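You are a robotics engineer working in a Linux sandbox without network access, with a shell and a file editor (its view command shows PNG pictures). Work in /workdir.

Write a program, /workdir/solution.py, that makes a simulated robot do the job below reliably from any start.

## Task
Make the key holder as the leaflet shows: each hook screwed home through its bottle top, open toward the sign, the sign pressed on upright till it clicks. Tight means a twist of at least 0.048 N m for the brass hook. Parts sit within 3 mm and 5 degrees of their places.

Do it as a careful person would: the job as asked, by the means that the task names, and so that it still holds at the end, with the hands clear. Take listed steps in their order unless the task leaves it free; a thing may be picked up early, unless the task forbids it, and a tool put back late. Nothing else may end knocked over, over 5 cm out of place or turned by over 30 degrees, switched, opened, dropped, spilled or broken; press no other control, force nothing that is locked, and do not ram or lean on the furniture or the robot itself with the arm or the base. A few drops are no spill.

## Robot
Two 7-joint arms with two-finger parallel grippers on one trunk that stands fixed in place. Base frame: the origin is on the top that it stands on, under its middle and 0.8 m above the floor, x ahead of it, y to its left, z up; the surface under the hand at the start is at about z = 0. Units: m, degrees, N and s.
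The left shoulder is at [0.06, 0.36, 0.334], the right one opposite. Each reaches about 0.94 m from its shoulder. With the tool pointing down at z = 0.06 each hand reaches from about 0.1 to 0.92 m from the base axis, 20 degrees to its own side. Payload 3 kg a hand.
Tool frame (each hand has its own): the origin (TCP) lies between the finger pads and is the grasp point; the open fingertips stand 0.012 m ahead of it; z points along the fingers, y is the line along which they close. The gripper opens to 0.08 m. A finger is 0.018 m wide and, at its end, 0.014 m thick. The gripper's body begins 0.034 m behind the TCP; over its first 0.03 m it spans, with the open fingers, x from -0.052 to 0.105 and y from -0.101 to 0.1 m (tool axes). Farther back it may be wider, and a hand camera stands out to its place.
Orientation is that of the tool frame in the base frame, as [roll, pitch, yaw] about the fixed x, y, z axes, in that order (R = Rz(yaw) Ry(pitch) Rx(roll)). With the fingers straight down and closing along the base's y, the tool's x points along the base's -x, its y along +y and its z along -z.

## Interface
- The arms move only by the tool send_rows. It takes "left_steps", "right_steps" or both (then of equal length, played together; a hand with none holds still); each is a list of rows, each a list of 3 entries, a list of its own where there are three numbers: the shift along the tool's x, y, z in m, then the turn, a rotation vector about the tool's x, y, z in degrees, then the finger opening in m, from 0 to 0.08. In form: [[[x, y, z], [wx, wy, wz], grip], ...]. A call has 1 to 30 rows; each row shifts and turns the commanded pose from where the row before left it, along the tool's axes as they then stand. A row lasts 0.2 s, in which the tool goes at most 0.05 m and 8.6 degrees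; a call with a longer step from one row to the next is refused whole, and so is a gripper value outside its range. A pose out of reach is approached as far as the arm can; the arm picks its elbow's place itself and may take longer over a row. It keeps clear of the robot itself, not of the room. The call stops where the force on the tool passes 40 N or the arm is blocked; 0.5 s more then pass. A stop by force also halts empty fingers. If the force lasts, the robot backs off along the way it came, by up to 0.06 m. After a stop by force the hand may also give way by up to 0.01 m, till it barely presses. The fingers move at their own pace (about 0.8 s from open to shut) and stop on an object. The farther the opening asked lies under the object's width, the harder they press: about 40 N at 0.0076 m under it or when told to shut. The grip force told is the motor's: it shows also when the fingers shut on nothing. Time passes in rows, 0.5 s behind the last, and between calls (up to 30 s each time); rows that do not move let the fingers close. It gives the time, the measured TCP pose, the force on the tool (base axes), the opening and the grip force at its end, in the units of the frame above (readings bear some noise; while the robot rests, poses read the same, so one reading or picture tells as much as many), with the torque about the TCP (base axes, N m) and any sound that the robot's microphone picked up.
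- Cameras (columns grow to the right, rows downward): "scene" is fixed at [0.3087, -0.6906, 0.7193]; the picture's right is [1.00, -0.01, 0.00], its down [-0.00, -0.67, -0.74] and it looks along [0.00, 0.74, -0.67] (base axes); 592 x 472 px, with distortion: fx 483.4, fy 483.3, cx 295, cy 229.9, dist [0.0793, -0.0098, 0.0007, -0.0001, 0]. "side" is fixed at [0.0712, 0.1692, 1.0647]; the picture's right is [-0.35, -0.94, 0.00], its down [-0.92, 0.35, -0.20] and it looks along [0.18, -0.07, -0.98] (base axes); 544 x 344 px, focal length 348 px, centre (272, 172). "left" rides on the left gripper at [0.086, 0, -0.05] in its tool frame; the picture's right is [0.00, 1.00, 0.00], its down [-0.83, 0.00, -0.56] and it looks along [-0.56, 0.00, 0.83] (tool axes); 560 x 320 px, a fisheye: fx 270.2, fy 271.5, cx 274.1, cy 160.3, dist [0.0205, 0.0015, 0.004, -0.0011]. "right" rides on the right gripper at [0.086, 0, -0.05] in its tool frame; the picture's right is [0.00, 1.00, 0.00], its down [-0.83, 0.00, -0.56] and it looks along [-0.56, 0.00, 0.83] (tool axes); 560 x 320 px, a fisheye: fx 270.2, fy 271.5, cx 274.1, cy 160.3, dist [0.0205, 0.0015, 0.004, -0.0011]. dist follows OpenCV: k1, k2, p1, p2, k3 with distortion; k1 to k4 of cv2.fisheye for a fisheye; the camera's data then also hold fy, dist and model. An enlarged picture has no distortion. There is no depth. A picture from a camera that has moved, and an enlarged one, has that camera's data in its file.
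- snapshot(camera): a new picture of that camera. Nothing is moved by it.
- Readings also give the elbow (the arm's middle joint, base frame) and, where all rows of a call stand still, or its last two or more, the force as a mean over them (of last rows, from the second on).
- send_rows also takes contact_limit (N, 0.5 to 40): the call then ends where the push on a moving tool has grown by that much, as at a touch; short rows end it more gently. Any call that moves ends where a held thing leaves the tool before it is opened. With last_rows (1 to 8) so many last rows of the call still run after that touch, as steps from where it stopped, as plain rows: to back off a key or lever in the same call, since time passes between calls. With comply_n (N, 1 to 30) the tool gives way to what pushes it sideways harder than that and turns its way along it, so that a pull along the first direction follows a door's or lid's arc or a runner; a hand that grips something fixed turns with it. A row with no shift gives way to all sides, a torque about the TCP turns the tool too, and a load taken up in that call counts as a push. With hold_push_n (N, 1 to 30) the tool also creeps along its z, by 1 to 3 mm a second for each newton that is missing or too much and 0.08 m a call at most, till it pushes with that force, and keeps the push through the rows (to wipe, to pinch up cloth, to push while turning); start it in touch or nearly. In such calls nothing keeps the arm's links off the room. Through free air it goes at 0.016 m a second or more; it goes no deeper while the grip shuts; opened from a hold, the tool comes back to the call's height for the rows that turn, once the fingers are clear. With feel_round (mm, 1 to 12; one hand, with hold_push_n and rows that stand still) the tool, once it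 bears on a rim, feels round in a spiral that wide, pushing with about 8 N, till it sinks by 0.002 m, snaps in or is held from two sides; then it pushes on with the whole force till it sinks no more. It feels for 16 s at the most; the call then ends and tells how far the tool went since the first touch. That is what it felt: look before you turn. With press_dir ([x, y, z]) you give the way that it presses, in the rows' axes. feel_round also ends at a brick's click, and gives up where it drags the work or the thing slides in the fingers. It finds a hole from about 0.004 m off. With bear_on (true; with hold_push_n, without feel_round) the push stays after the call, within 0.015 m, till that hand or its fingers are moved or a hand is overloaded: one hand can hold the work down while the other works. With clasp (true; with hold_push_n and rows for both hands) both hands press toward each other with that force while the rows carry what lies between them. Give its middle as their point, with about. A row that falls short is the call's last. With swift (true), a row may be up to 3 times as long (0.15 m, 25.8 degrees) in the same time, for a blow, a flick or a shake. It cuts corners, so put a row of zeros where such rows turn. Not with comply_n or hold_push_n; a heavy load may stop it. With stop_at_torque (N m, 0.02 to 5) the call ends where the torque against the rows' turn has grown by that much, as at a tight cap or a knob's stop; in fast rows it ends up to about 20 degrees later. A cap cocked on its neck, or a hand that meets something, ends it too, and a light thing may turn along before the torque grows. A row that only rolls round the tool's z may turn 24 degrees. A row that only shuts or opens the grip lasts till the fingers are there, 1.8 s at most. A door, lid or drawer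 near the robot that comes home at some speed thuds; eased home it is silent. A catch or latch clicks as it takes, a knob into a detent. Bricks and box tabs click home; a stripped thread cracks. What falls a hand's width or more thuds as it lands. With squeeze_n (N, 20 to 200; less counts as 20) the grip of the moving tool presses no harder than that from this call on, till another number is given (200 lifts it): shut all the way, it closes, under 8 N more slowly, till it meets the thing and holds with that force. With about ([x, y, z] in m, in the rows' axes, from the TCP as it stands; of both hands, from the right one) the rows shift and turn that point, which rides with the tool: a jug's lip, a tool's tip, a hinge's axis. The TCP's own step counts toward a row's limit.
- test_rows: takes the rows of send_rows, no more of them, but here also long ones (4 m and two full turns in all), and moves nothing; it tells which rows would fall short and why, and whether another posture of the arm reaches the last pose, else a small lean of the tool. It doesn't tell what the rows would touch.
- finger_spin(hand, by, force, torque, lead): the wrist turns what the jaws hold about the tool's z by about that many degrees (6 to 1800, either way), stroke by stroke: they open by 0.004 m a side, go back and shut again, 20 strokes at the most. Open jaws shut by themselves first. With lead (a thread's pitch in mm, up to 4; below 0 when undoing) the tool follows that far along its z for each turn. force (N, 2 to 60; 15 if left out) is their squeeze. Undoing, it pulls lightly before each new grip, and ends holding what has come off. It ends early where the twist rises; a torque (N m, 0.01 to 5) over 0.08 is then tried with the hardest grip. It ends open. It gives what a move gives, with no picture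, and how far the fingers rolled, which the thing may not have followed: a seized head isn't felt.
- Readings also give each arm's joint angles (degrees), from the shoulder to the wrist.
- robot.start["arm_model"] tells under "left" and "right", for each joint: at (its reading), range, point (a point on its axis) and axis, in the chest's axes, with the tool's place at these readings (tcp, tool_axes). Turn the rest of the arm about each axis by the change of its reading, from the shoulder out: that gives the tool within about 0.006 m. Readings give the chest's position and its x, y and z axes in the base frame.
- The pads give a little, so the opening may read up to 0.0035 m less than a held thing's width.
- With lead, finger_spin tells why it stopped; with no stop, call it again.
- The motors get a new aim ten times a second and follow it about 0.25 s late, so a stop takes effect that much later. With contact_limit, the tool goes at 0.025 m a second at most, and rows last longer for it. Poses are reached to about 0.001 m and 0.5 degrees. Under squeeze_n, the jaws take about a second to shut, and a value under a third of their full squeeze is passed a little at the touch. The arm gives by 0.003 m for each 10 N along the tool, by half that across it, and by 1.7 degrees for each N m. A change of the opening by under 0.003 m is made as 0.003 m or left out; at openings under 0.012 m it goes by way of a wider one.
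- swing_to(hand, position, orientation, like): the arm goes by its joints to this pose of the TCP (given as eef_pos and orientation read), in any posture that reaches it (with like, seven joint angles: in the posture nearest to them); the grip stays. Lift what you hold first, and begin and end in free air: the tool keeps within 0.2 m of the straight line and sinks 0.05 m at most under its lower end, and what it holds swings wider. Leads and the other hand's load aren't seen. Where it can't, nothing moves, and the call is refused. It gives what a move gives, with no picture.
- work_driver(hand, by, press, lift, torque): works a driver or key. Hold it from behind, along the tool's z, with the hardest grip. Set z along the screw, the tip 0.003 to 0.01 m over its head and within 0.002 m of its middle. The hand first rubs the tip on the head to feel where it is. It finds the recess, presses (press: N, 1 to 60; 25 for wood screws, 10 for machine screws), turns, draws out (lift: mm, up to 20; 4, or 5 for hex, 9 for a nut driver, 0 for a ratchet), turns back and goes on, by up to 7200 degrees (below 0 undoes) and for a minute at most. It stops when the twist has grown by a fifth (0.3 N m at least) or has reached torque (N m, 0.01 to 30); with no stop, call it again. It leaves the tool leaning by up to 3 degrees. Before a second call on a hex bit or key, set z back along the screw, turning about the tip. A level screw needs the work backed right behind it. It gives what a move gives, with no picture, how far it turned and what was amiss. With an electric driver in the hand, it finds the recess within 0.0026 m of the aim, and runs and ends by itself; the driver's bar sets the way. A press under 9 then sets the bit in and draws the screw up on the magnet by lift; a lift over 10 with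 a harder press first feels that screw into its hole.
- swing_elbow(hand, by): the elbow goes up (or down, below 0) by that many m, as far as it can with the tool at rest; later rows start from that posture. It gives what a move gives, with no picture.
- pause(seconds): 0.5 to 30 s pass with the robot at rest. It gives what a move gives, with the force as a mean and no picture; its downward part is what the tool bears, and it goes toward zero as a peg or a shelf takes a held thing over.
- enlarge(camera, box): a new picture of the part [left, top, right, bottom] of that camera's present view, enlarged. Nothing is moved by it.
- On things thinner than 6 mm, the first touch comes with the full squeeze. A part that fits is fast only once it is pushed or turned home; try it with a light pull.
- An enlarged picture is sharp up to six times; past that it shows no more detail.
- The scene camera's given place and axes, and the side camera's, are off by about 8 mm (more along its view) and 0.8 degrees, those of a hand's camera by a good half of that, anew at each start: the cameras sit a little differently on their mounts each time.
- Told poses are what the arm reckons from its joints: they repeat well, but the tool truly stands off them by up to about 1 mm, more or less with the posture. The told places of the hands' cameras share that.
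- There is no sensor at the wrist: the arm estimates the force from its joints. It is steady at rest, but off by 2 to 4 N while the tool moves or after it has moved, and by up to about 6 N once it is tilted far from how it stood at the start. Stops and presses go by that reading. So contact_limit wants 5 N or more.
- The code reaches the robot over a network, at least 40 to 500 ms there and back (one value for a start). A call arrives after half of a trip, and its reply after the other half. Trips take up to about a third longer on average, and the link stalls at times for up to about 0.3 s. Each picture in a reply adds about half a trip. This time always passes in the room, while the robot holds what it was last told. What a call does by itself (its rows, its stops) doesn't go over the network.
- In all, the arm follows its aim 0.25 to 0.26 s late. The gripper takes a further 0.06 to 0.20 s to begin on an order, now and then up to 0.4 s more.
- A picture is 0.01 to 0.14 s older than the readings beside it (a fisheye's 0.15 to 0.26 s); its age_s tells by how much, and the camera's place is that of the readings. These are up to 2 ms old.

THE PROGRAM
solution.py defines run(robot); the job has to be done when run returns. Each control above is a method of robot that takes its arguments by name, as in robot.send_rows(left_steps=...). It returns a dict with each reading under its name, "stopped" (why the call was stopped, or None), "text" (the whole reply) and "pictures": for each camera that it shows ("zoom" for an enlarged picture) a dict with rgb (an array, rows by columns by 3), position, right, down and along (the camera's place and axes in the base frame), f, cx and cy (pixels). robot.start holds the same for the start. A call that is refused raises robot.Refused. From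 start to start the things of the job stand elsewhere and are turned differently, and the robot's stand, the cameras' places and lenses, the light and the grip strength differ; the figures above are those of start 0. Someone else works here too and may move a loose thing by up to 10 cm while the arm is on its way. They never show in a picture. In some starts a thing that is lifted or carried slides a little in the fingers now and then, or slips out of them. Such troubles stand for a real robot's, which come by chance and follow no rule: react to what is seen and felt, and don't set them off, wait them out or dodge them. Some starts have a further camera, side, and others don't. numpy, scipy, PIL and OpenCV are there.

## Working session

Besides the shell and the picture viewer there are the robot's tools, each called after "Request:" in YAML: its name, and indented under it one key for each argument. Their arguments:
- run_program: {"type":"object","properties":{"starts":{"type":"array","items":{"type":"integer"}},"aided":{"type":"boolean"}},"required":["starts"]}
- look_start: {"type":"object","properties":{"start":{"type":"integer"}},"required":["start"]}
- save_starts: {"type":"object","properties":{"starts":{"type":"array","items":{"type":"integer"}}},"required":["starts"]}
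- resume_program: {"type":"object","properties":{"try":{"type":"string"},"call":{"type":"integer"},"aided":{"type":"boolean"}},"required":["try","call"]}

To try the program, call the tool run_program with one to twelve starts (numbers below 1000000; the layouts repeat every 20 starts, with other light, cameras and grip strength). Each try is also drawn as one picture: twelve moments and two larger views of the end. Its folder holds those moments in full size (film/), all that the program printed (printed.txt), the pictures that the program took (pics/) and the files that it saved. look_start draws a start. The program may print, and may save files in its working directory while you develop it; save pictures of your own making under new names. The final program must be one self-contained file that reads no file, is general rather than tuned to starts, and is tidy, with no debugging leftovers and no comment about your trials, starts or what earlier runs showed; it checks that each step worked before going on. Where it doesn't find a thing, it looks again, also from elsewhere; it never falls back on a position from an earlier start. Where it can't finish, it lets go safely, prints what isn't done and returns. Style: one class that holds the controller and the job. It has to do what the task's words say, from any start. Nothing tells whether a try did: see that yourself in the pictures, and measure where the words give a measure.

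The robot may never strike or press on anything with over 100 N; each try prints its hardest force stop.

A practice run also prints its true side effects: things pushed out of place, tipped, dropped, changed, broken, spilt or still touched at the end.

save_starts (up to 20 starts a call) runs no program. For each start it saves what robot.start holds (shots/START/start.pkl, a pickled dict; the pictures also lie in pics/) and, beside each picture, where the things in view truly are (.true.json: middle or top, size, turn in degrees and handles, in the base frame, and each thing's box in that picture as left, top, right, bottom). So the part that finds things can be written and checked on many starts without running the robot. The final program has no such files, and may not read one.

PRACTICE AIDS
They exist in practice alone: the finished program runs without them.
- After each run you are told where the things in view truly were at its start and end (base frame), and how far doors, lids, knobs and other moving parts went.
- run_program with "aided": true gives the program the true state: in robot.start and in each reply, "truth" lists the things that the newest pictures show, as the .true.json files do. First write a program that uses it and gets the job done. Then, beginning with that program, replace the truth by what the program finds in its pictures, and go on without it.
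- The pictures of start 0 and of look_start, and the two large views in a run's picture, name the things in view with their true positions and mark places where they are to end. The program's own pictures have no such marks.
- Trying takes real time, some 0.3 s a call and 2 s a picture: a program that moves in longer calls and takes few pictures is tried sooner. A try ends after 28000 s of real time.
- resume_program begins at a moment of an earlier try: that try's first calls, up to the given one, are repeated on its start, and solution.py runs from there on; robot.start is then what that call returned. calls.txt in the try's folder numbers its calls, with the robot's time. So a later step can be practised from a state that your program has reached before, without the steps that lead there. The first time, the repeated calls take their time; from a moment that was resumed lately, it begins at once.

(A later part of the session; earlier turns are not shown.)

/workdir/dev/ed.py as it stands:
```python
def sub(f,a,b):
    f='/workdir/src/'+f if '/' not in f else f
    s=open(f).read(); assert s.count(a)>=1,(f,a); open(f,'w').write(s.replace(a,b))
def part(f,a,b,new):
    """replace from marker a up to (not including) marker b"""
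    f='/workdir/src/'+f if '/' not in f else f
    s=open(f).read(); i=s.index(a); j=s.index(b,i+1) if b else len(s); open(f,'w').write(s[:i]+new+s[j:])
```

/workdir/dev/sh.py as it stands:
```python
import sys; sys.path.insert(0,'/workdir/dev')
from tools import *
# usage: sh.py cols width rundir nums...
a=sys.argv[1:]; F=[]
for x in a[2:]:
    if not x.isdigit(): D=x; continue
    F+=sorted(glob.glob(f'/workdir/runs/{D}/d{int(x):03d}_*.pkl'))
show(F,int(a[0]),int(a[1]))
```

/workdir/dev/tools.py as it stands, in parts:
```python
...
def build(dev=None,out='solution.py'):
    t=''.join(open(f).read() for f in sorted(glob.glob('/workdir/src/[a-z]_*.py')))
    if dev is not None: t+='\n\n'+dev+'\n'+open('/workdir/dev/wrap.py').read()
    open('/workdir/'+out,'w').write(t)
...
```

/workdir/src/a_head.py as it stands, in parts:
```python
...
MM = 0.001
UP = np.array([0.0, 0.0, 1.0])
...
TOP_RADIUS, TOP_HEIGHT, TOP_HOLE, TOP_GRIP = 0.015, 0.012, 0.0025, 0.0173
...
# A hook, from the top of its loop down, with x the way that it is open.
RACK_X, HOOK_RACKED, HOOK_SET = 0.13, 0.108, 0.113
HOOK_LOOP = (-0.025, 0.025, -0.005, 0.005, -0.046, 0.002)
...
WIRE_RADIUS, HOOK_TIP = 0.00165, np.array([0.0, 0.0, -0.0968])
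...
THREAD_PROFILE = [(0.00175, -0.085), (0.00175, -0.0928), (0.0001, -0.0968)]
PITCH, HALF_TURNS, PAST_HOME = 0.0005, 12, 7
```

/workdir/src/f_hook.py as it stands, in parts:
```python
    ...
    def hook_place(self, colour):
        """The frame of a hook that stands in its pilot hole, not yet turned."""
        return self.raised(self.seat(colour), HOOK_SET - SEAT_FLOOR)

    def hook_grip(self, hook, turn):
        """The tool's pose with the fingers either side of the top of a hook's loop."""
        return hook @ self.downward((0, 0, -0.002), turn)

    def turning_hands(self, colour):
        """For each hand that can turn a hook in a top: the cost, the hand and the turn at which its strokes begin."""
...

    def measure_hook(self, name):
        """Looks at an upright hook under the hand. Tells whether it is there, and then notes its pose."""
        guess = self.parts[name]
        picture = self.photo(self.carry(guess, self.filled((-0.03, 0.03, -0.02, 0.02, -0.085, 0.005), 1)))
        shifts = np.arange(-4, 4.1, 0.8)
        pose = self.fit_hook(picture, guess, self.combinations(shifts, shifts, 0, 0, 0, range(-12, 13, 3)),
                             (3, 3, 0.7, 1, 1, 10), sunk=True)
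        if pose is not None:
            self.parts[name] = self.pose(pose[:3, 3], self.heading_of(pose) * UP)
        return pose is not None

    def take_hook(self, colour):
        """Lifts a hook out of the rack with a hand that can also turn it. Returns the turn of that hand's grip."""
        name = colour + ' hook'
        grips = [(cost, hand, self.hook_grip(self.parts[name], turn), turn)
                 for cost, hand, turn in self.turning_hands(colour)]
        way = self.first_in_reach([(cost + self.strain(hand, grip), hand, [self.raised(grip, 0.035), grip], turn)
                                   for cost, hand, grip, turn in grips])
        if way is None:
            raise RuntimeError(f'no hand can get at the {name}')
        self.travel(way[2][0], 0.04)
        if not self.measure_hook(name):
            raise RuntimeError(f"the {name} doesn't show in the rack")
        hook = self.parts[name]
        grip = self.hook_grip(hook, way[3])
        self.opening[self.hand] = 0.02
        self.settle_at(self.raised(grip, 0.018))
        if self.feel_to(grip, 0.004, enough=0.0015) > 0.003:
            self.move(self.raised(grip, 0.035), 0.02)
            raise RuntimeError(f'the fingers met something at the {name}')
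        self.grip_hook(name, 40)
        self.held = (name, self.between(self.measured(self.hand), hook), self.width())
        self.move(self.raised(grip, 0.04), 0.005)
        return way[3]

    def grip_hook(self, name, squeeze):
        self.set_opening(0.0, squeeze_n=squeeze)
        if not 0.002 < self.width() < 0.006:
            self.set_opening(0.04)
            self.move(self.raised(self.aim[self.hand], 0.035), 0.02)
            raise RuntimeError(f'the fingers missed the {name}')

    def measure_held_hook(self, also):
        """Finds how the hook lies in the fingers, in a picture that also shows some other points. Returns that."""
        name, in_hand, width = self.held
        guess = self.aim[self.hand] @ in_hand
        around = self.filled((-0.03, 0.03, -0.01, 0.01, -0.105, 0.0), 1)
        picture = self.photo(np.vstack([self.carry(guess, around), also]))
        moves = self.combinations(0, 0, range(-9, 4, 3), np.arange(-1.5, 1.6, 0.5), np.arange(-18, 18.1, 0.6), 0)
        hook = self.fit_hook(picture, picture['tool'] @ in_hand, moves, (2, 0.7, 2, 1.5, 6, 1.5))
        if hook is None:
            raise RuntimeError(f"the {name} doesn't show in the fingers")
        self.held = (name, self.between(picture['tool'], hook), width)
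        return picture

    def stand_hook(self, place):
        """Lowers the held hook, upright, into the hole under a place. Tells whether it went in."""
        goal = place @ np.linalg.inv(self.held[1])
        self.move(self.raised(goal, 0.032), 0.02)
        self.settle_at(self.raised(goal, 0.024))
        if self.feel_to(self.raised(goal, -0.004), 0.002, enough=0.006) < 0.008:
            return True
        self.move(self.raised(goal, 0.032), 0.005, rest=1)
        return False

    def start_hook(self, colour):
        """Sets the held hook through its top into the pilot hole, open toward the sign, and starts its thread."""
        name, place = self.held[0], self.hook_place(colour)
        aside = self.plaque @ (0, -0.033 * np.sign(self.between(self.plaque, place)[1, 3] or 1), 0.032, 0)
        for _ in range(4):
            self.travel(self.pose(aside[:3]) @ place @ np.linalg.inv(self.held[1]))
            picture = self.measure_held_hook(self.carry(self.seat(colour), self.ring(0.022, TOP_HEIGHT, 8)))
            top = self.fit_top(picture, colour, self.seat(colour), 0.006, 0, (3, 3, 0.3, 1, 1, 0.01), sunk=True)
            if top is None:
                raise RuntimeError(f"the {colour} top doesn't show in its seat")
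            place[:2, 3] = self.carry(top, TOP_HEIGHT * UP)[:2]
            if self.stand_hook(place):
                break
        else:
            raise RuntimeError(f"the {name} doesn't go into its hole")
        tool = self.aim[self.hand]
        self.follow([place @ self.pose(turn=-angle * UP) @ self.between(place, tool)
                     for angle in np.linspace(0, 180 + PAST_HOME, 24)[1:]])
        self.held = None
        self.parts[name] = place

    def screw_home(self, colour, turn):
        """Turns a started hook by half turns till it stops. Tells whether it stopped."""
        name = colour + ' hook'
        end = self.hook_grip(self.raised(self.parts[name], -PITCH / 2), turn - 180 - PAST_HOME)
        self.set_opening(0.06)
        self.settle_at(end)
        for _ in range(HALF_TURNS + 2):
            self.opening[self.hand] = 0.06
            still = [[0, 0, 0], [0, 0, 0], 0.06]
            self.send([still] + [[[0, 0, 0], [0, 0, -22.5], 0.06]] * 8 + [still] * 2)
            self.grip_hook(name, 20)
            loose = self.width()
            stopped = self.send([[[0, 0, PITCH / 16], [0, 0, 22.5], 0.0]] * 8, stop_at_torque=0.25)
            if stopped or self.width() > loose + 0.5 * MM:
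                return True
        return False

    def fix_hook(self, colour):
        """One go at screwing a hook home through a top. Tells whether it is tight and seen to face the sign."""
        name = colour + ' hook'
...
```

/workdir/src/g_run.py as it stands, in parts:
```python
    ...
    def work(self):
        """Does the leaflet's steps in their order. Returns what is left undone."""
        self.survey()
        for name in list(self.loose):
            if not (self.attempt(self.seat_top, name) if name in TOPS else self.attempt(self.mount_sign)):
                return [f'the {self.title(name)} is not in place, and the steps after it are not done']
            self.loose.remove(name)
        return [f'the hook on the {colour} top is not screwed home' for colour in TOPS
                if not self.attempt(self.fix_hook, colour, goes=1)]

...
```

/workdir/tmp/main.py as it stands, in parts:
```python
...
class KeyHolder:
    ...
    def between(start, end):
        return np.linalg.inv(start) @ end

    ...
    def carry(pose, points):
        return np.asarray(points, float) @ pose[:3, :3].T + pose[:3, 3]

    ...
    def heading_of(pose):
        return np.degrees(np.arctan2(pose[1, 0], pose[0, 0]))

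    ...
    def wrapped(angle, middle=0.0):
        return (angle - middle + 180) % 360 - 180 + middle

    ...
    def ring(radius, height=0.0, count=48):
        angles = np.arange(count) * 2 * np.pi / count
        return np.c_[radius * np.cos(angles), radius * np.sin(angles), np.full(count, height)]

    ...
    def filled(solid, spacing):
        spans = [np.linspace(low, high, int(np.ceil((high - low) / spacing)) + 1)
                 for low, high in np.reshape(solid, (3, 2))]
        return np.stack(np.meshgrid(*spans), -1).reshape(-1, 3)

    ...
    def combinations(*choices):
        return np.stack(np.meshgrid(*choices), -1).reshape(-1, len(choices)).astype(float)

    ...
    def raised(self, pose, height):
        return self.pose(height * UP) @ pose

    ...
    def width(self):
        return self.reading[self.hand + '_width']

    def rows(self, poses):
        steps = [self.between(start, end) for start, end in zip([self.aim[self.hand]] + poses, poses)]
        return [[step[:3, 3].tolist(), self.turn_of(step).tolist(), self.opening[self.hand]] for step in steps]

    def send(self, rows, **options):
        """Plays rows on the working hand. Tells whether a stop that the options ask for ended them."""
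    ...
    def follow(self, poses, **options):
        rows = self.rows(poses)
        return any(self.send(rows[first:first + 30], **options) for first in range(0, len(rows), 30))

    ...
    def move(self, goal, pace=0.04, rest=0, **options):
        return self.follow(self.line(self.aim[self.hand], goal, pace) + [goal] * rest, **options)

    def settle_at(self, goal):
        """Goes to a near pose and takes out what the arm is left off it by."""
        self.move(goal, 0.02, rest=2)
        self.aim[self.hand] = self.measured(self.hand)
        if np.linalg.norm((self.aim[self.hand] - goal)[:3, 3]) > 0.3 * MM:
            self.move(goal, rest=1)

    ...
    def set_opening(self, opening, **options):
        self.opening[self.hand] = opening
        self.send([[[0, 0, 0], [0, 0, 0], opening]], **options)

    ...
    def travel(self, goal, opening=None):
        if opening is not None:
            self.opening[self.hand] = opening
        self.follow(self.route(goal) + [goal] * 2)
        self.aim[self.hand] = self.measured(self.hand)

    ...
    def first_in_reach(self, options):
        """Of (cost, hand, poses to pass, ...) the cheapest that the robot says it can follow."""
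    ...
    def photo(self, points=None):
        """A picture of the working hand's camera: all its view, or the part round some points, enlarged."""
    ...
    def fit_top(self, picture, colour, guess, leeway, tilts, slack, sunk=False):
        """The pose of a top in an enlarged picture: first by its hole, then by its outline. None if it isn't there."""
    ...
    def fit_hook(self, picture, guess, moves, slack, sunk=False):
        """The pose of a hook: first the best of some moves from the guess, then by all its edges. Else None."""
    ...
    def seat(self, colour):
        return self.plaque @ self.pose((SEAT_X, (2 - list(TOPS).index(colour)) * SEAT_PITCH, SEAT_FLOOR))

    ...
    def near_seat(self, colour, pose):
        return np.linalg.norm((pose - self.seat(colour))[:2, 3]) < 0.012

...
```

```bash
cd /workdir && cut -c1-190 runs/021_start6/printed.txt | sed "s/{'stop_at_torque': 0.25}/T/; s/{'contact_limit': 8}/C/; s/stopped in row/STOP/; s/array//g" | cut -c1-150 | head -84
```

```text
[403] == fix_hook red call 247
[414]  #1 hook  (([ 1.4, -1.8, -0.2]), ([ 0.2,  0.8, -0.2]), 'tip', ([423.5, 110.5,  11.2]), 'yaw 0.4') share 0.76 ([0.425, 0.11, 0.061], -90.0, 0)
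[420]     r 5 C at [424.8 110.1 106.4] off [-0.  -0.1  0.4] F [-0.5, -1.1, -1.8] w 0.0195 Tz 0.22 hd 0.5 
[426]  #2 hook held (([-0.3,  0.6,  0.9]), ([-0.3,  0.3, -1.3]), 'tip', ([271.7,  76. ,  48.7]), 'yaw -0.3') share 0.78 ([0.273, 0.076, 0.098], -89.0,
[426]  #3 top red held [271.7 112.1  29.2] tilt 0.9 err [-1.3  1.1  0.2] ttilt 0 share 0.80 slid [0.5 2.  0. ]
[434]     r 15 C at [272.8 111.  111.7] off [ 0.6 -0.3  5. ] F [0.7, -0.3, 0.6] w 0.0031 Tz 0.18 hd 1.9 STOP 15 (right hand): the force on the tool ch
[455]     r 8 T at [272.9 111.  109.9] off [ 1.3 -1.1 -0.8] F [3.0, -6.9, -0.5] w 0.0034 Tz 0.15 hd 173.3 
[466]     r 8 T at [272.9 111.2 109.9] off [ 1.3 -0.9 -0.6] F [3.6, -5.1, -0.9] w 0.0031 Tz 0.18 hd 173.5 
[478]     r 8 T at [273.5 111.1 110.3] off [ 1.9 -1.   0.1] F [5.2, -3.7, -0.3] w 0.0034 Tz 0.24 hd 173.1 
[489]     r 8 T at [273.  111.4 109.6] off [ 1.4 -0.7 -0.4] F [2.1, -4.4, -1.3] w 0.0034 Tz 0.13 hd 173.5 
[500]     r 8 T at [273.  111.1 109.4] off [ 1.4 -1.  -0.3] F [1.6, -5.6, -1.1] w 0.0034 Tz 0.25 hd 173.3 
[511]     r 8 T at [273.2 111.2 110. ] off [ 1.6 -0.9  0.5] F [1.4, -7.1, -0.2] w 0.0034 Tz 0.22 hd 173.4 
[523]     r 8 T at [273.1 111.3 109.9] off [ 1.5 -0.8  0.7] F [2.6, -5.1, -0.3] w 0.0034 Tz 0.21 hd 173.5 
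[534]     r 8 T at [273.1 111.4 109.9] off [ 1.5 -0.7  0.9] F [2.4, -4.8, -0.6] w 0.0034 Tz 0.22 hd 173.4 
[544]     r 8 T at [273.  111.1 110.1] off [ 1.4 -1.   1.4] F [4.0, -2.9, -1.9] w 0.0034 Tz 0.06 hd 173.5 
[555]     r 8 T at [272.7 110.9 109.9] off [ 1.1 -1.2  1.4] F [5.1, -5.5, -1.0] w 0.0034 Tz 0.21 hd 173.0 
[566]     r 8 T at [273.1 111.3 109.8] off [ 1.5 -0.8  1.6] F [0.9, -2.3, -0.7] w 0.0047 Tz 0.51 hd 174.9 STOP 8 (right hand): the torque grew by the 
[569]  #4 hook  (([ 0.5, -1.1,  0.1]), ([ 0.1, -0.9,  1.2]), 'tip', ([273.6, 111.3,  13.5]), 'yaw 1.9') share 0.78 ([0.272, 0.111, 0.063], -88.0, 0)
[569] == -> True
[569] == fix_hook orange call 302
[576]  #5 hook  (([ 0.5, -1.6, -0.1]), ([0.1, 0.8, 0. ]), 'tip', ([423.4,  35.6,  11.4]), 'yaw 0.7') share 0.85 ([0.425, 0.035, 0.061], -90.0, 0)
[581]     r 5 C at [425.6  35.8 106.1] off [ 0.8  0.4 -0. ] F [0.2, 0.6, -0.1] w 0.0198 Tz 0.2 hd 0.9 
[587]  #6 hook held (([-0.1,  1.2,  0.5]), ([-0.6,  0.5, -1.1]), 'tip', ([272.7,   1.5,  48. ]), 'yaw -0.3') share 0.73 ([0.274, 0.001, 0.097], -89.0,
[587]  #7 top orange held [271.5  37.1  29.3] tilt 0.8 err [-1.5  0.1  0.3] ttilt 0 share 0.82 slid [-0.6  2.   0.1]
[596]     r 14 C at [272.6  36.3 111.6] off [ 0.2 -0.2  4.9] F [0.8, -1.7, -1.2] w 0.0031 Tz 0.18 hd 1.9 STOP 14 (right hand): the force on the tool c
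[615]     r 8 T at [271.5  37.2 109.6] off [ 0.   0.  -1.1] F [0.1, -2.6, -0.5] w 0.0031 Tz 0.05 hd -45.5 STOP 3 (right hand): the torque grew by the 
[621]  #8 hook  None share 0.48 ([0.272, 0.036, 0.066], 44.0, 0)
[621] == -> False
[621] == fix_hook yellow call 326
[628]  #9 hook  (([-0.6, -1.7, -0.1]), ([ 0.2,  0.9, -0.1]), 'tip', ([423.1, -39.4,  11.3]), 'yaw 0.6') share 0.81 ([0.425, -0.04, 0.061], -90.0, 0)
[633]     r 5 C at [424.9 -40.1 106.9] off [ 0.3 -0.4  0.8] F [-1.3, -0.5, 0.8] w 0.0201 Tz 0.37 hd 0.4 
[640]  #10 hook held (([-0.3,  0.2,  0.5]), ([ 0.1,  0.2, -1.2]), 'tip', ([273.6, -73.3,  49.2]), 'yaw -0.6') share 0.74 ([0.275, -0.074, 0.098], -90.
[640]  #11 top yellow held [271.2 -37.7  29.4] tilt 0.7 err [-0.8  0.3  0.4] ttilt 0 share 0.82 slid [-1.9  2.2  0.2]
[648]     r 14 C at [271.8 -38.6 112.3] off [ 0.2 -0.3  4.8] F [0.5, -0.8, -1.7] w 0.0031 Tz 0.17 hd 1.9 STOP 13 (right hand): the force on the tool c
[668]     r 8 T at [272.3 -38.7 111. ] off [ 1.2 -1.   0.3] F [1.9, -4.3, -1.9] w 0.0034 Tz 0.11 hd 173.3 
[680]     r 8 T at [272.4 -38.6 111. ] off [ 1.3 -0.9  0.5] F [5.0, -5.7, -0.7] w 0.0034 Tz 0.23 hd 173.1 
[691]     r 8 T at [272.2 -38.6 111.5] off [ 1.1 -0.9  1.3] F [2.6, -2.9, -0.6] w 0.0034 Tz 0.16 hd 173.1 
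[701]     r 8 T at [272.  -38.6 111.2] off [ 0.9 -0.9  1.2] F [3.0, -5.3, 1.1] w 0.0034 Tz 0.1 hd 173.0 
[712]     r 8 T at [272.3 -38.5 111.1] off [ 1.2 -0.8  1.4] F [2.7, -3.5, -0.9] w 0.0034 Tz 0.13 hd 173.1 
[723]     r 8 T at [271.8 -38.7 111.4] off [ 0.7 -1.   1.9] F [2.2, -3.1, -0.4] w 0.0034 Tz 0.26 hd 173.1 
[734]     r 8 T at [272.2 -38.5 111. ] off [ 1.1 -0.8  1.8] F [3.1, -4.7, -0.6] w 0.0034 Tz 0.29 hd 173.4 
[745]     r 8 T at [272.1 -38.6 110.8] off [ 1.  -0.9  1.8] F [1.9, -4.6, 0.0] w 0.0034 Tz 0.07 hd 173.1 
[756]     r 8 T at [272.  -38.5 111.1] off [ 0.9 -0.8  2.4] F [3.3, -3.1, -1.5] w 0.0034 Tz 0.18 hd 173.3 
[767]     r 8 T at [271.8 -38.7 111.4] off [ 0.7 -1.   2.9] F [2.6, -4.2, -1.6] w 0.0034 Tz 0.09 hd 173.1 
[779]     r 8 T at [272.3 -38.6 111.2] off [ 1.2 -0.9  3. ] F [1.5, 0.6, -1.2] w 0.004 Tz 0.53 hd 177.7 STOP 8 (right hand): the torque grew by the am
[782]  #12 hook  (([ 0.9, -0.8,  0.3]), ([ 0. , -0.3,  1.7]), 'tip', ([272.4, -38.4,  13.8]), 'yaw 2.4') share 0.83 ([0.272, -0.039, 0.063], -88.0, 0)
[782] == -> True
[782] == fix_hook green call 380
[794]  #13 hook  (([-1.9, -0.5,  0.1]), ([ 0. , -0.5, -0.7]), 'tip', ([ 425.1, -113.5,   11.5]), 'yaw -0.0') share 0.78 ([0.425, -0.115, 0.061], -90.0
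[799]     l 5 C at [ 424.2 -113.5  106.6] off [-0.   0.   0.3] F [-2.4, -1.5, 1.4] w 0.0201 Tz 0.23 hd 179.9 
[805]  #14 hook held (([-1.1,  0.5,  0.7]), ([-0.3, -1. , -0.6]), 'tip', ([274.4, -81.6,  49.2]), 'yaw -0.1') share 0.89 ([0.275, -0.082, 0.098], -90.
[805]  #15 top green held [ 271.4 -111.9   29.2] tilt 0.1 err [-0.6  1.1  0.2] ttilt 0 share 1.00 slid [-2.7  3.   0. ]
[814]     l 14 C at [ 272.1 -113.3  111.9] off [-0.6 -1.   4.9] F [-1.7, -2.2, -0.7] w 0.0031 Tz 0.02 hd -178.5 STOP 14 (left hand): the force on the 
[835]     l 8 T at [ 272.5 -113.3  110.4] off [ 1.1 -1.4 -0.3] F [1.7, -5.5, -1.0] w 0.0034 Tz 0.04 hd -6.0 
[846]     l 8 T at [ 272.3 -113.3  110.9] off [ 0.9 -1.4  0.4] F [2.2, -5.9, -0.2] w 0.0034 Tz 0.0 hd -6.0 
[856]     l 8 T at [ 272.  -113.4  110.8] off [ 0.6 -1.5  0.6] F [1.4, -5.3, 0.7] w 0.0034 Tz 0.11 hd -6.1 
[865]     l 8 T at [ 271.6 -113.3  110.4] off [ 0.2 -1.4  0.4] F [1.0, -6.6, 0.2] w 0.0034 Tz 0.06 hd -6.1 
[874]     l 8 T at [ 271.7 -112.9  110.7] off [ 0.3 -1.   1. ] F [-1.8, -2.9, 0.0] w 0.0034 Tz 0.12 hd 130.9 STOP 3 (left hand): the torque grew by th
[880]  #16 hook  None share 0.35 ([0.272, -0.113, 0.065], 41.0, 0)
[880] == -> False
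[880] == fix_hook blue call 417
[887]  #17 hook  (([-3.1, -0.3,  0.1]), ([ 0. , -0.6, -1. ]), 'tip', ([ 424.9, -188.3,   11.6]), 'yaw -0.3') share 0.82 ([0.425, -0.189, 0.061], -90.0
[891]     l 5 C at [ 423.8 -189.   106. ] off [-0.1 -0.6 -0.4] F [-0.6, -2.2, 0.8] w 0.0205 Tz 0.13 hd 179.4 
[897]  #18 hook held (([-0.6,  0.1, -0. ]), ([ 0. , -1.2, -0.8]), 'tip', ([ 276.4, -156.5,   47.5]), 'yaw -0.4') share 0.88 ([0.276, -0.157, 0.097], -
[897]  #19 top blue held [ 272.1 -187.1   29.1] tilt 0.3 err [-0.9  0.9  0.1] ttilt 0 share 1.00 slid [-2.9  2.8 -0.1]
[906]     l 14 C at [ 272.1 -188.5  111.2] off [-0.5 -0.8  4.1] F [-0.3, -2.3, -0.3] w 0.0031 Tz 0.02 hd -178.6 STOP 14 (left hand): the force on the 
[926]     l 8 T at [ 272.1 -188.1  111. ] off [-0.1 -1.   0.3] F [-1.1, -6.0, -0.6] w 0.0034 Tz 0.08 hd -6.3 
[936]     l 8 T at [ 272.4 -188.   111.6] off [ 0.2 -0.9  1.1] F [-2.2, -7.2, 0.7] w 0.0034 Tz 0.05 hd -6.6 
[946]     l 8 T at [ 272.6 -187.9  111.7] off [ 0.4 -0.8  1.5] F [-2.8, -5.8, 0.0] w 0.0034 Tz -0.01 hd -6.5 
[957]     l 8 T at [ 273.1 -188.   111.4] off [ 0.9 -0.9  1.4] F [-2.9, -7.0, -0.6] w 0.0034 Tz -0.06 hd -6.6 
[968]     l 8 T at [ 272.7 -187.9  111.3] off [ 0.5 -0.8  1.6] F [-2.2, -5.4, -0.3] w 0.0034 Tz 0.04 hd -6.4 
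[979]     l 8 T at [ 272.8 -188.1  110.9] off [ 0.6 -1.   1.4] F [-2.9, -7.0, -0.1] w 0.0034 Tz 0.09 hd -6.7 
[990]     l 8 T at [ 272.9 -188.   111.4] off [ 0.7 -0.9  2.2] F [-3.2, -4.4, 0.4] w 0.0034 Tz -0.21 hd -6.6 
[999]     l 8 T at [ 272.9 -187.8  111.4] off [ 0.7 -0.7  2.4] F [-2.6, -8.5, 0.0] w 0.0034 Tz 0.03 hd -6.6 
[1010]     l 8 T at [ 272.7 -188.   111.4] off [ 0.5 -0.9  2.7] F [-3.3, -4.4, 0.4] w 0.0034 Tz 0.03 hd -6.3 
[1021]     l 8 T at [ 272.7 -188.1  111.3] off [ 0.5 -1.   2.8] F [-1.0, -5.4, 0.5] w 0.0031 Tz 0.07 hd -6.3 
[1032]     l 8 T at [ 273.  -188.   111.2] off [ 0.8 -0.9  3. ] F [-1.3, -3.4, -1.0] w 0.0031 Tz -0.09 hd 48.1 STOP 7 (left hand): the torque grew by 
[1036]  #20 hook  None share 0.34 ([0.273, -0.188, 0.064], -42.0, 0)
[1036] == -> False
[1036] == <lambda> call 470
[1043] == -> True
Not done: the hook on the orange top is not screwed home; the hook on the green top is not screwed home; the hook on the blue top is not screwed home
```

View /workdir/runs/021_start6/film.png

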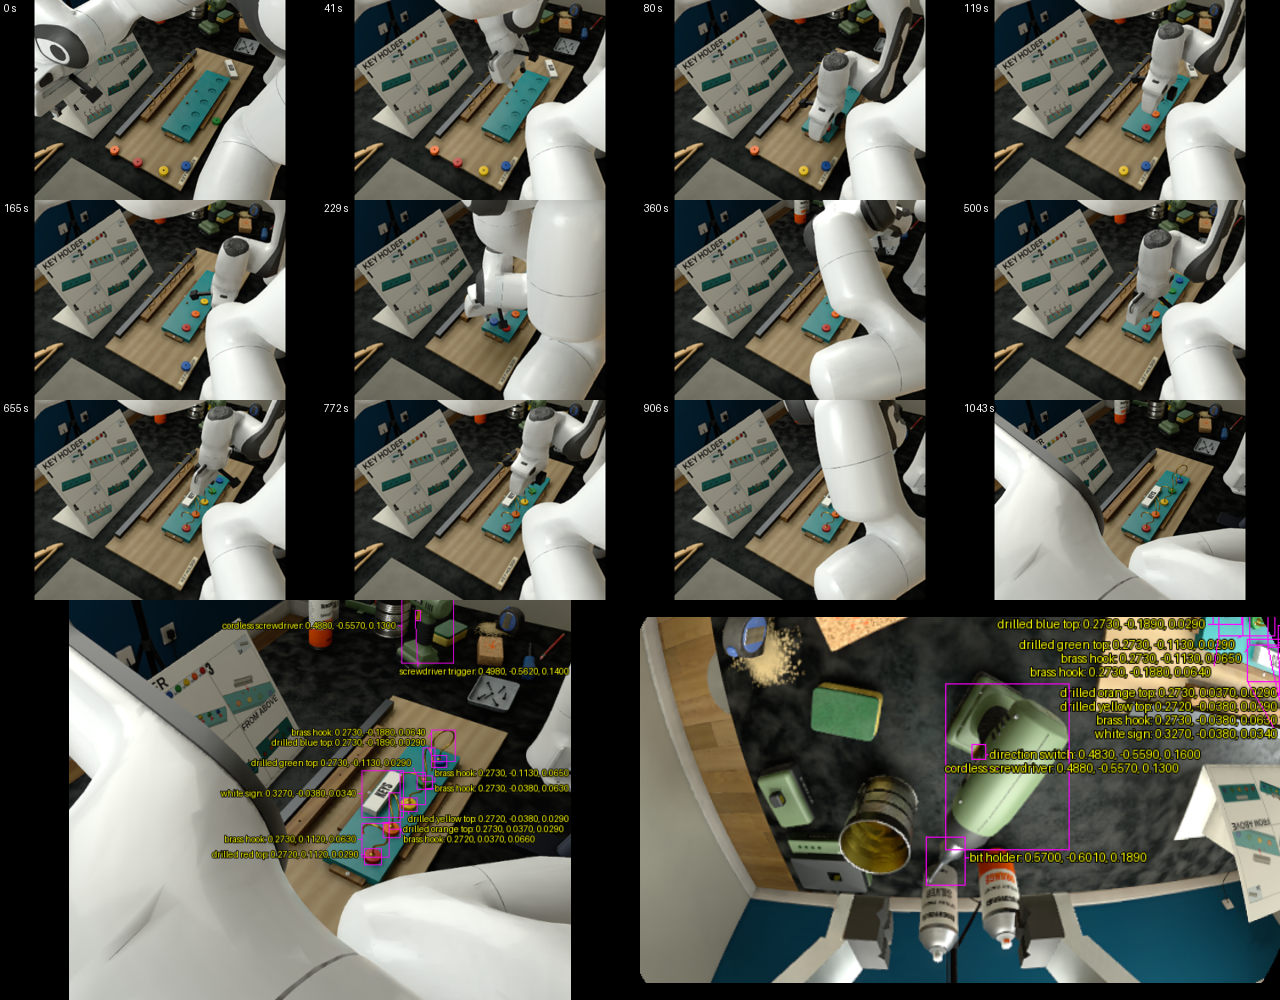

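```bash
cd /workdir && sed -n '258,276p' runs/021_start6/calls.txt | tr '\n' ';'; python3 dev/sh.py 4 400 021_start6 3 4 8 12 14 16 19 20
```

```text
258 426.1 s enlarge;259 427.9 s send_rows;260 429.3 s send_rows;261 430.6 s send_rows;262 434.3 s send_rows;263 439.8 s send_rows;264 441.9 s send_rows;265 443.3 s send_rows;266 444.7 s send_rows;267 447.7 s send_rows;268 451.6 s send_rows;269 454.8 s send_rows;270 458.9 s send_rows;271 462.8 s send_rows;272 465.6 s send_rows;273 469.7 s send_rows;274 473.7 s send_rows;275 477.7 s send_rows;276 481.8 s send_rows;
```

View /workdir/tmp/a.png

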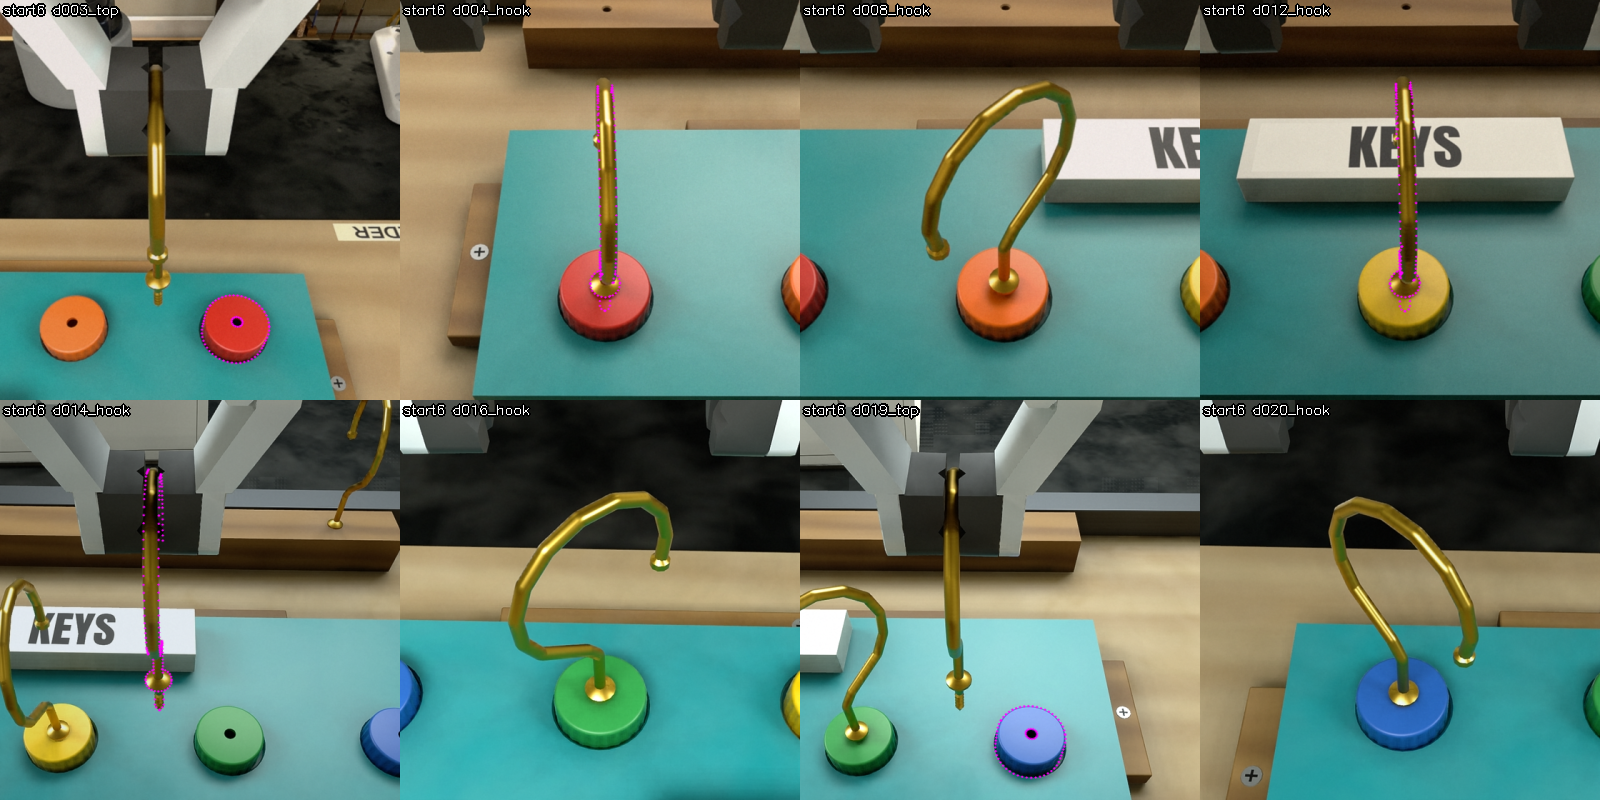

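```bash
cd /workdir && cat > tmp/e1.py <<'E'
import sys; sys.path.insert(0,'/workdir/dev')
from ed import *
F='f_hook.py'
part(F,"    def measure_hook(","    def take_hook(",'''    def measure_hook(self, name):
        """Looks at an upright hook under the hand. Tells whether it is there, and then notes its pose."""
        guess = self.parts[name]
        picture = self.photo(self.carry(guess, self.filled((-0.03, 0.03, -0.02, 0.02, -0.085, 0.005), 1)))
        for shifts, turns in ((np.arange(-4.8, 4.9, 0.8), range(-9, 10, 3)), (np.arange(-3, 3.1), range(0, 360, 4))):
            pose = self.fit_hook(picture, guess, self.combinations(shifts, shifts, 0, 0, 0, turns),
                                 (3, 3, 0.7, 1, 1, 180), sunk=True)
            if pose is not None:
                self.parts[name] = self.pose(pose[:3, 3], self.heading_of(pose) * UP)
                return True
        return False

''')
part(F,"        self.held = (name, self.between(picture['tool'], hook), width)","    def stand_hook(",'''        tip, in_hand = self.carry(hook, HOOK_TIP), self.between(picture['tool'], hook)
        in_hand = in_hand @ self.pose(turn=np.degrees(np.arctan(in_hand[1, 0] / in_hand[0, 0])) * UP)
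        self.held = (name, in_hand, width)
        return picture

''')
sub(F,"""        tip, in_hand = self.carry(hook, HOOK_TIP), self.between(picture['tool'], hook)
        in_hand = in_hand @ self.pose(turn=np.degrees(np.arctan(in_hand[1, 0] / in_hand[0, 0])) * UP)
        self.held = (name, in_hand, width)
""","""        in_hand = self.between(picture['tool'], hook)
        flat = self.pose(turn=np.degrees(np.arctan(in_hand[1, 0] / in_hand[0, 0])) * UP)
        self.held = (name, in_hand @ flat, width)
""")
part(F,"    def start_hook(",None,'''    def start_hook(self, colour):
        """Sets the held hook through its top into the pilot hole, open toward the sign, and starts its thread."""
        name, place = self.held[0], self.hook_place(colour)
        aside = self.plaque @ (0, -0.033 * np.sign(self.between(self.plaque, place)[1, 3] or 1), 0.032, 0)
        for nudge in (0, 0, 1.5, -1.5):
            self.travel(self.pose(aside[:3]) @ place @ np.linalg.inv(self.held[1]))
            picture = self.measure_held_hook(self.carry(self.seat(colour), self.ring(0.022, TOP_HEIGHT, 8)))
            top = self.fit_top(picture, colour, self.seat(colour), 0.007, 0, (3, 3, 0.3, 1, 1, 0.01), sunk=True)
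            if top is None:
                raise RuntimeError(f"the {colour} top doesn't show in its seat")
            place[:2, 3] = self.carry(top, TOP_HEIGHT * UP)[:2]
            if self.stand_hook(place @ self.pose((nudge * MM, 0, 0))):
                break
        else:
            raise RuntimeError(f"the {name} doesn't go into its hole")
        tool = self.aim[self.hand]
        self.follow([place @ self.pose(turn=-angle * UP) @ self.between(place, tool)
                     for angle in np.linspace(0, 180 + PAST_HOME, 24)[1:]])
        self.held = None
        self.parts[name] = place @ self.pose(turn=-(180 + PAST_HOME) * UP)

    def roll(self, angle):
        """Rows that roll the tool about its own axis."""
        count = int(abs(angle) // 23) + 1
        return [[[0, 0, 0], [0, 0, angle / count], self.opening[self.hand]]] * count

    def twist(self, angle):
        """Turns the gripped hook on by an angle. Tells whether it came to its stop, which forces the fingers apart.

        The torque that the arm reckons can mimic that stop, so a few degrees more are tried after each.
        """
        loose, end = self.width(), self.heading_of(self.aim[self.hand]) - angle

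        def left():
            return self.wrapped(self.heading_of(self.aim[self.hand]) - end, 90)

        while left() > 1:
            if self.send(self.roll(left()), stop_at_torque=0.3):
                self.send(self.roll(min(left(), 5)))
            if self.width() > loose + 0.7 * MM:
                return True
        return False

    def screw_home(self, name, turn):
        """Turns a started hook by half turns till it stops. Tells whether it stopped."""
        home = self.pose(self.parts[name][:3, 3], self.heading_of(self.plaque) * UP)
        end = self.hook_grip(self.raised(home, -MM), turn - 180 - PAST_HOME)
        angle = self.wrapped(self.heading_of(self.between(home, self.parts[name])) + PAST_HOME, 92)
        self.set_opening(CLEAR_OF_LOOP)
        self.settle_at(end)
        for _ in range(HALF_TURNS + 2):
            self.opening[self.hand] = CLEAR_OF_LOOP
            still = [[0, 0, 0], [0, 0, 0]]
            self.send([still + [CLEAR_OF_LOOP]] + self.rows([end]) + self.roll(-angle) + [still + [0.016]] * 2)
            self.grip_hook(name, 20)
            if self.twist(angle):
                self.parts[name] = self.raised(home, HOOK_HOME - home[2, 3] + self.plaque[2, 3])
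                return True
            angle = 180
        return False

    def fix_hook(self, colour):
        """One go at screwing a hook home through a top. Tells whether it is tight and seen to face the sign."""
        name = colour + ' hook'
        if self.near_seat(colour, self.parts[name]):
            turn = self.return_to_hook(colour)
        else:
            turn = self.take_hook(colour)
            self.start_hook(colour)
        tight = self.screw_home(name, turn)
        self.set_opening(0.04)
        self.move(self.raised(self.hook_grip(self.hook_place(colour), turn - 180), 0.032), 0.02, rest=2)
        return self.measure_hook(name) and tight and abs(self.heading_of(self.between(self.plaque, self.parts[name]))) < 4

    def return_to_hook(self, colour):
        """Brings a hand back to a hook that is started. Returns the turn at which that hand's strokes begin."""
        name, place = colour + ' hook', self.hook_place(colour)
        way = self.first_in_reach([(cost, hand, [self.raised(self.hook_grip(place, turn - 180), 0.032)], turn)
                                   for cost, hand, turn in self.turning_hands(colour)])
        if way is None:
            raise RuntimeError(f'no hand can get at the {name}')
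        self.travel(way[2][0], CLEAR_OF_LOOP)
        if not self.measure_hook(name):
            raise RuntimeError(f"the {name} doesn't show in its top")
        return way[3]

''')
sub('a_head.py',"RACK_X, HOOK_RACKED, HOOK_SET = 0.13, 0.108, 0.113","RACK_X, HOOK_RACKED, HOOK_SET, HOOK_HOME = 0.13, 0.108, 0.113, 0.11")
sub('a_head.py',"PITCH, HALF_TURNS, PAST_HOME = 0.0005, 12, 7","HALF_TURNS, PAST_HOME, CLEAR_OF_LOOP = 12, 8, 0.06")
sub('g_run.py',"colour, goes=1)","colour, goes=3)")
E
python3 tmp/e1.py; grep -n "orange\|refused\|TROUBLE\|slide" runs/020_start12/printed.txt | cut -c1-230 | sed -n 2,22p; cat tmp/t2.py
```

```text
18:[76] == seat_top orange
19:[85]   refused 8 of 8 ['r [0.175 0.316 0.023] t30 [  0.63 290.67]', 'r [0.177 0.314 0.023] t49 [  0.57 103.93]'] FAILED
20:[93]  #10 top orange  [179.7 317.5  11.9] tilt 32.8 err [-0.3  0.5 -1.1] ttilt 33 share 0.83 
21:[104]   refused 5 of 7 ['r [0.176 0.317 0.023] t30 [  0.64 290.66]', 'r [0.179 0.316 0.023] t49 [  0.57 103.94]'] 
22:[110]  #12 top orange  [180.1 317.7  12. ] tilt 33.0 err [ 0.1  0.7 -1. ] ttilt 33 share 0.91 
23:[120]   refused 7 of 7 ['r [0.176 0.318 0.024] t30 [  0.64 290.67]', 'r [0.179 0.316 0.023] t49 [  0.57 103.94]'] FAILED
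24:[120]  slide free orange
25:[120]   refused 0 of 0 [] FAILED
26:[120] TROUBLE RuntimeError('no hand can get at the orange top')
27:[127]   refused 7 of 7 ['r [0.176 0.318 0.024] t30 [  0.64 290.67]', 'r [0.176 0.317 0.023] t31 [  0.59 283.63]'] FAILED
28:[134]  #14 top orange  [179.9 317.6  11.9] tilt 32.7 err [-0.1  0.6 -1.1] ttilt 33 share 0.82 
29:[145]   refused 7 of 7 ['r [0.176 0.318 0.023] t30 [  0.64 290.67]', 'r [0.179 0.316 0.023] t49 [  0.57 103.94]'] FAILED
30:[145]  slide free orange
31:[145]   refused 0 of 0 [] FAILED
32:[145] TROUBLE RuntimeError('no hand can get at the orange top')
33:[151]   refused 5 of 7 ['r [0.176 0.318 0.023] t30 [  0.64 290.67]', 'r [0.176 0.317 0.023] t31 [  0.59 283.62]'] 
34:[157]  #16 top orange  [179.9 317.7  12. ] tilt 33.0 err [-0.1  0.7 -1. ] ttilt 33 share 0.92 
35:[168]   refused 7 of 7 ['r [0.176 0.318 0.024] t30 [  0.64 290.66]', 'r [0.179 0.316 0.024] t49 [  0.6  113.04]'] FAILED
36:[168]  slide free orange
37:[168]   refused 0 of 0 [] FAILED
38:[168] TROUBLE RuntimeError('no hand can get at the orange top')
import sys,time; sys.path.insert(0,'dev')
from tools import *
m=module()
def layout(s):
    T={}
    for f in sorted(glob.glob(f'shots/{s}/pics/*.true.json')):
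        for t in json.load(open(f))['things']:
            if 'centre' in t: T[(t['name'],tuple(t['centre']))]=t
    return list(T.values())
def setup(s):
    k=m.KeyHolder(Fake(s)); L=layout(s); y0=np.mean([t['centre'][1] for t in L if 'hook' in t['name']])
    k.plaque=k.pose((0.295,y0,0))
    for c in m.TOPS: k.parts[c+' hook']=k.rack_place(c)
    for t in L:
        if 'drilled' in t['name']:
            c=t['name'].split()[1]; p=k.resting(c,t['centre'])
            if t['tilt']:
                ax=k.swing(p[:3,2]); ax=ax/max(np.linalg.norm(ax),1e-9)*t['tilt']; p=k.pose(t['centre'],ax)@k.pose((0,0,-0.006))
            k.parts[c]=p
        if 'sign' in t['name']: k.parts['sign']=k.pose(t['centre'],(0,0,t['yaw']))@k.pose(turn=(-t['tilt'],0,0))@k.pose((0,0,-0.007))
    return k
if __name__=='__main__':
  for s in range(20):
    k=setup(s); out=[]; t0=time.time()
    for n in k.loose:
        W=sorted(k.grasps(n,k.parts[n]),key=lambda w:w[0])
        if W:
            w=W[0]; h=k.between(k.parts[n],w[2][-1]); out.append(f"{n[:3]}:{len(W)} c{w[0]:.1f} {w[1][0]} t{k.tilt_of(w[2][-1]):.0f} l{k.tilt_of(h):.0f} {'D' if w[3] else 'R'}")
        else: out.append(n[:3]+':NONE')
        k.parts[n]=k.place_of(n)
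    print(s,' | '.join(out),round(time.time()-t0,1))
```

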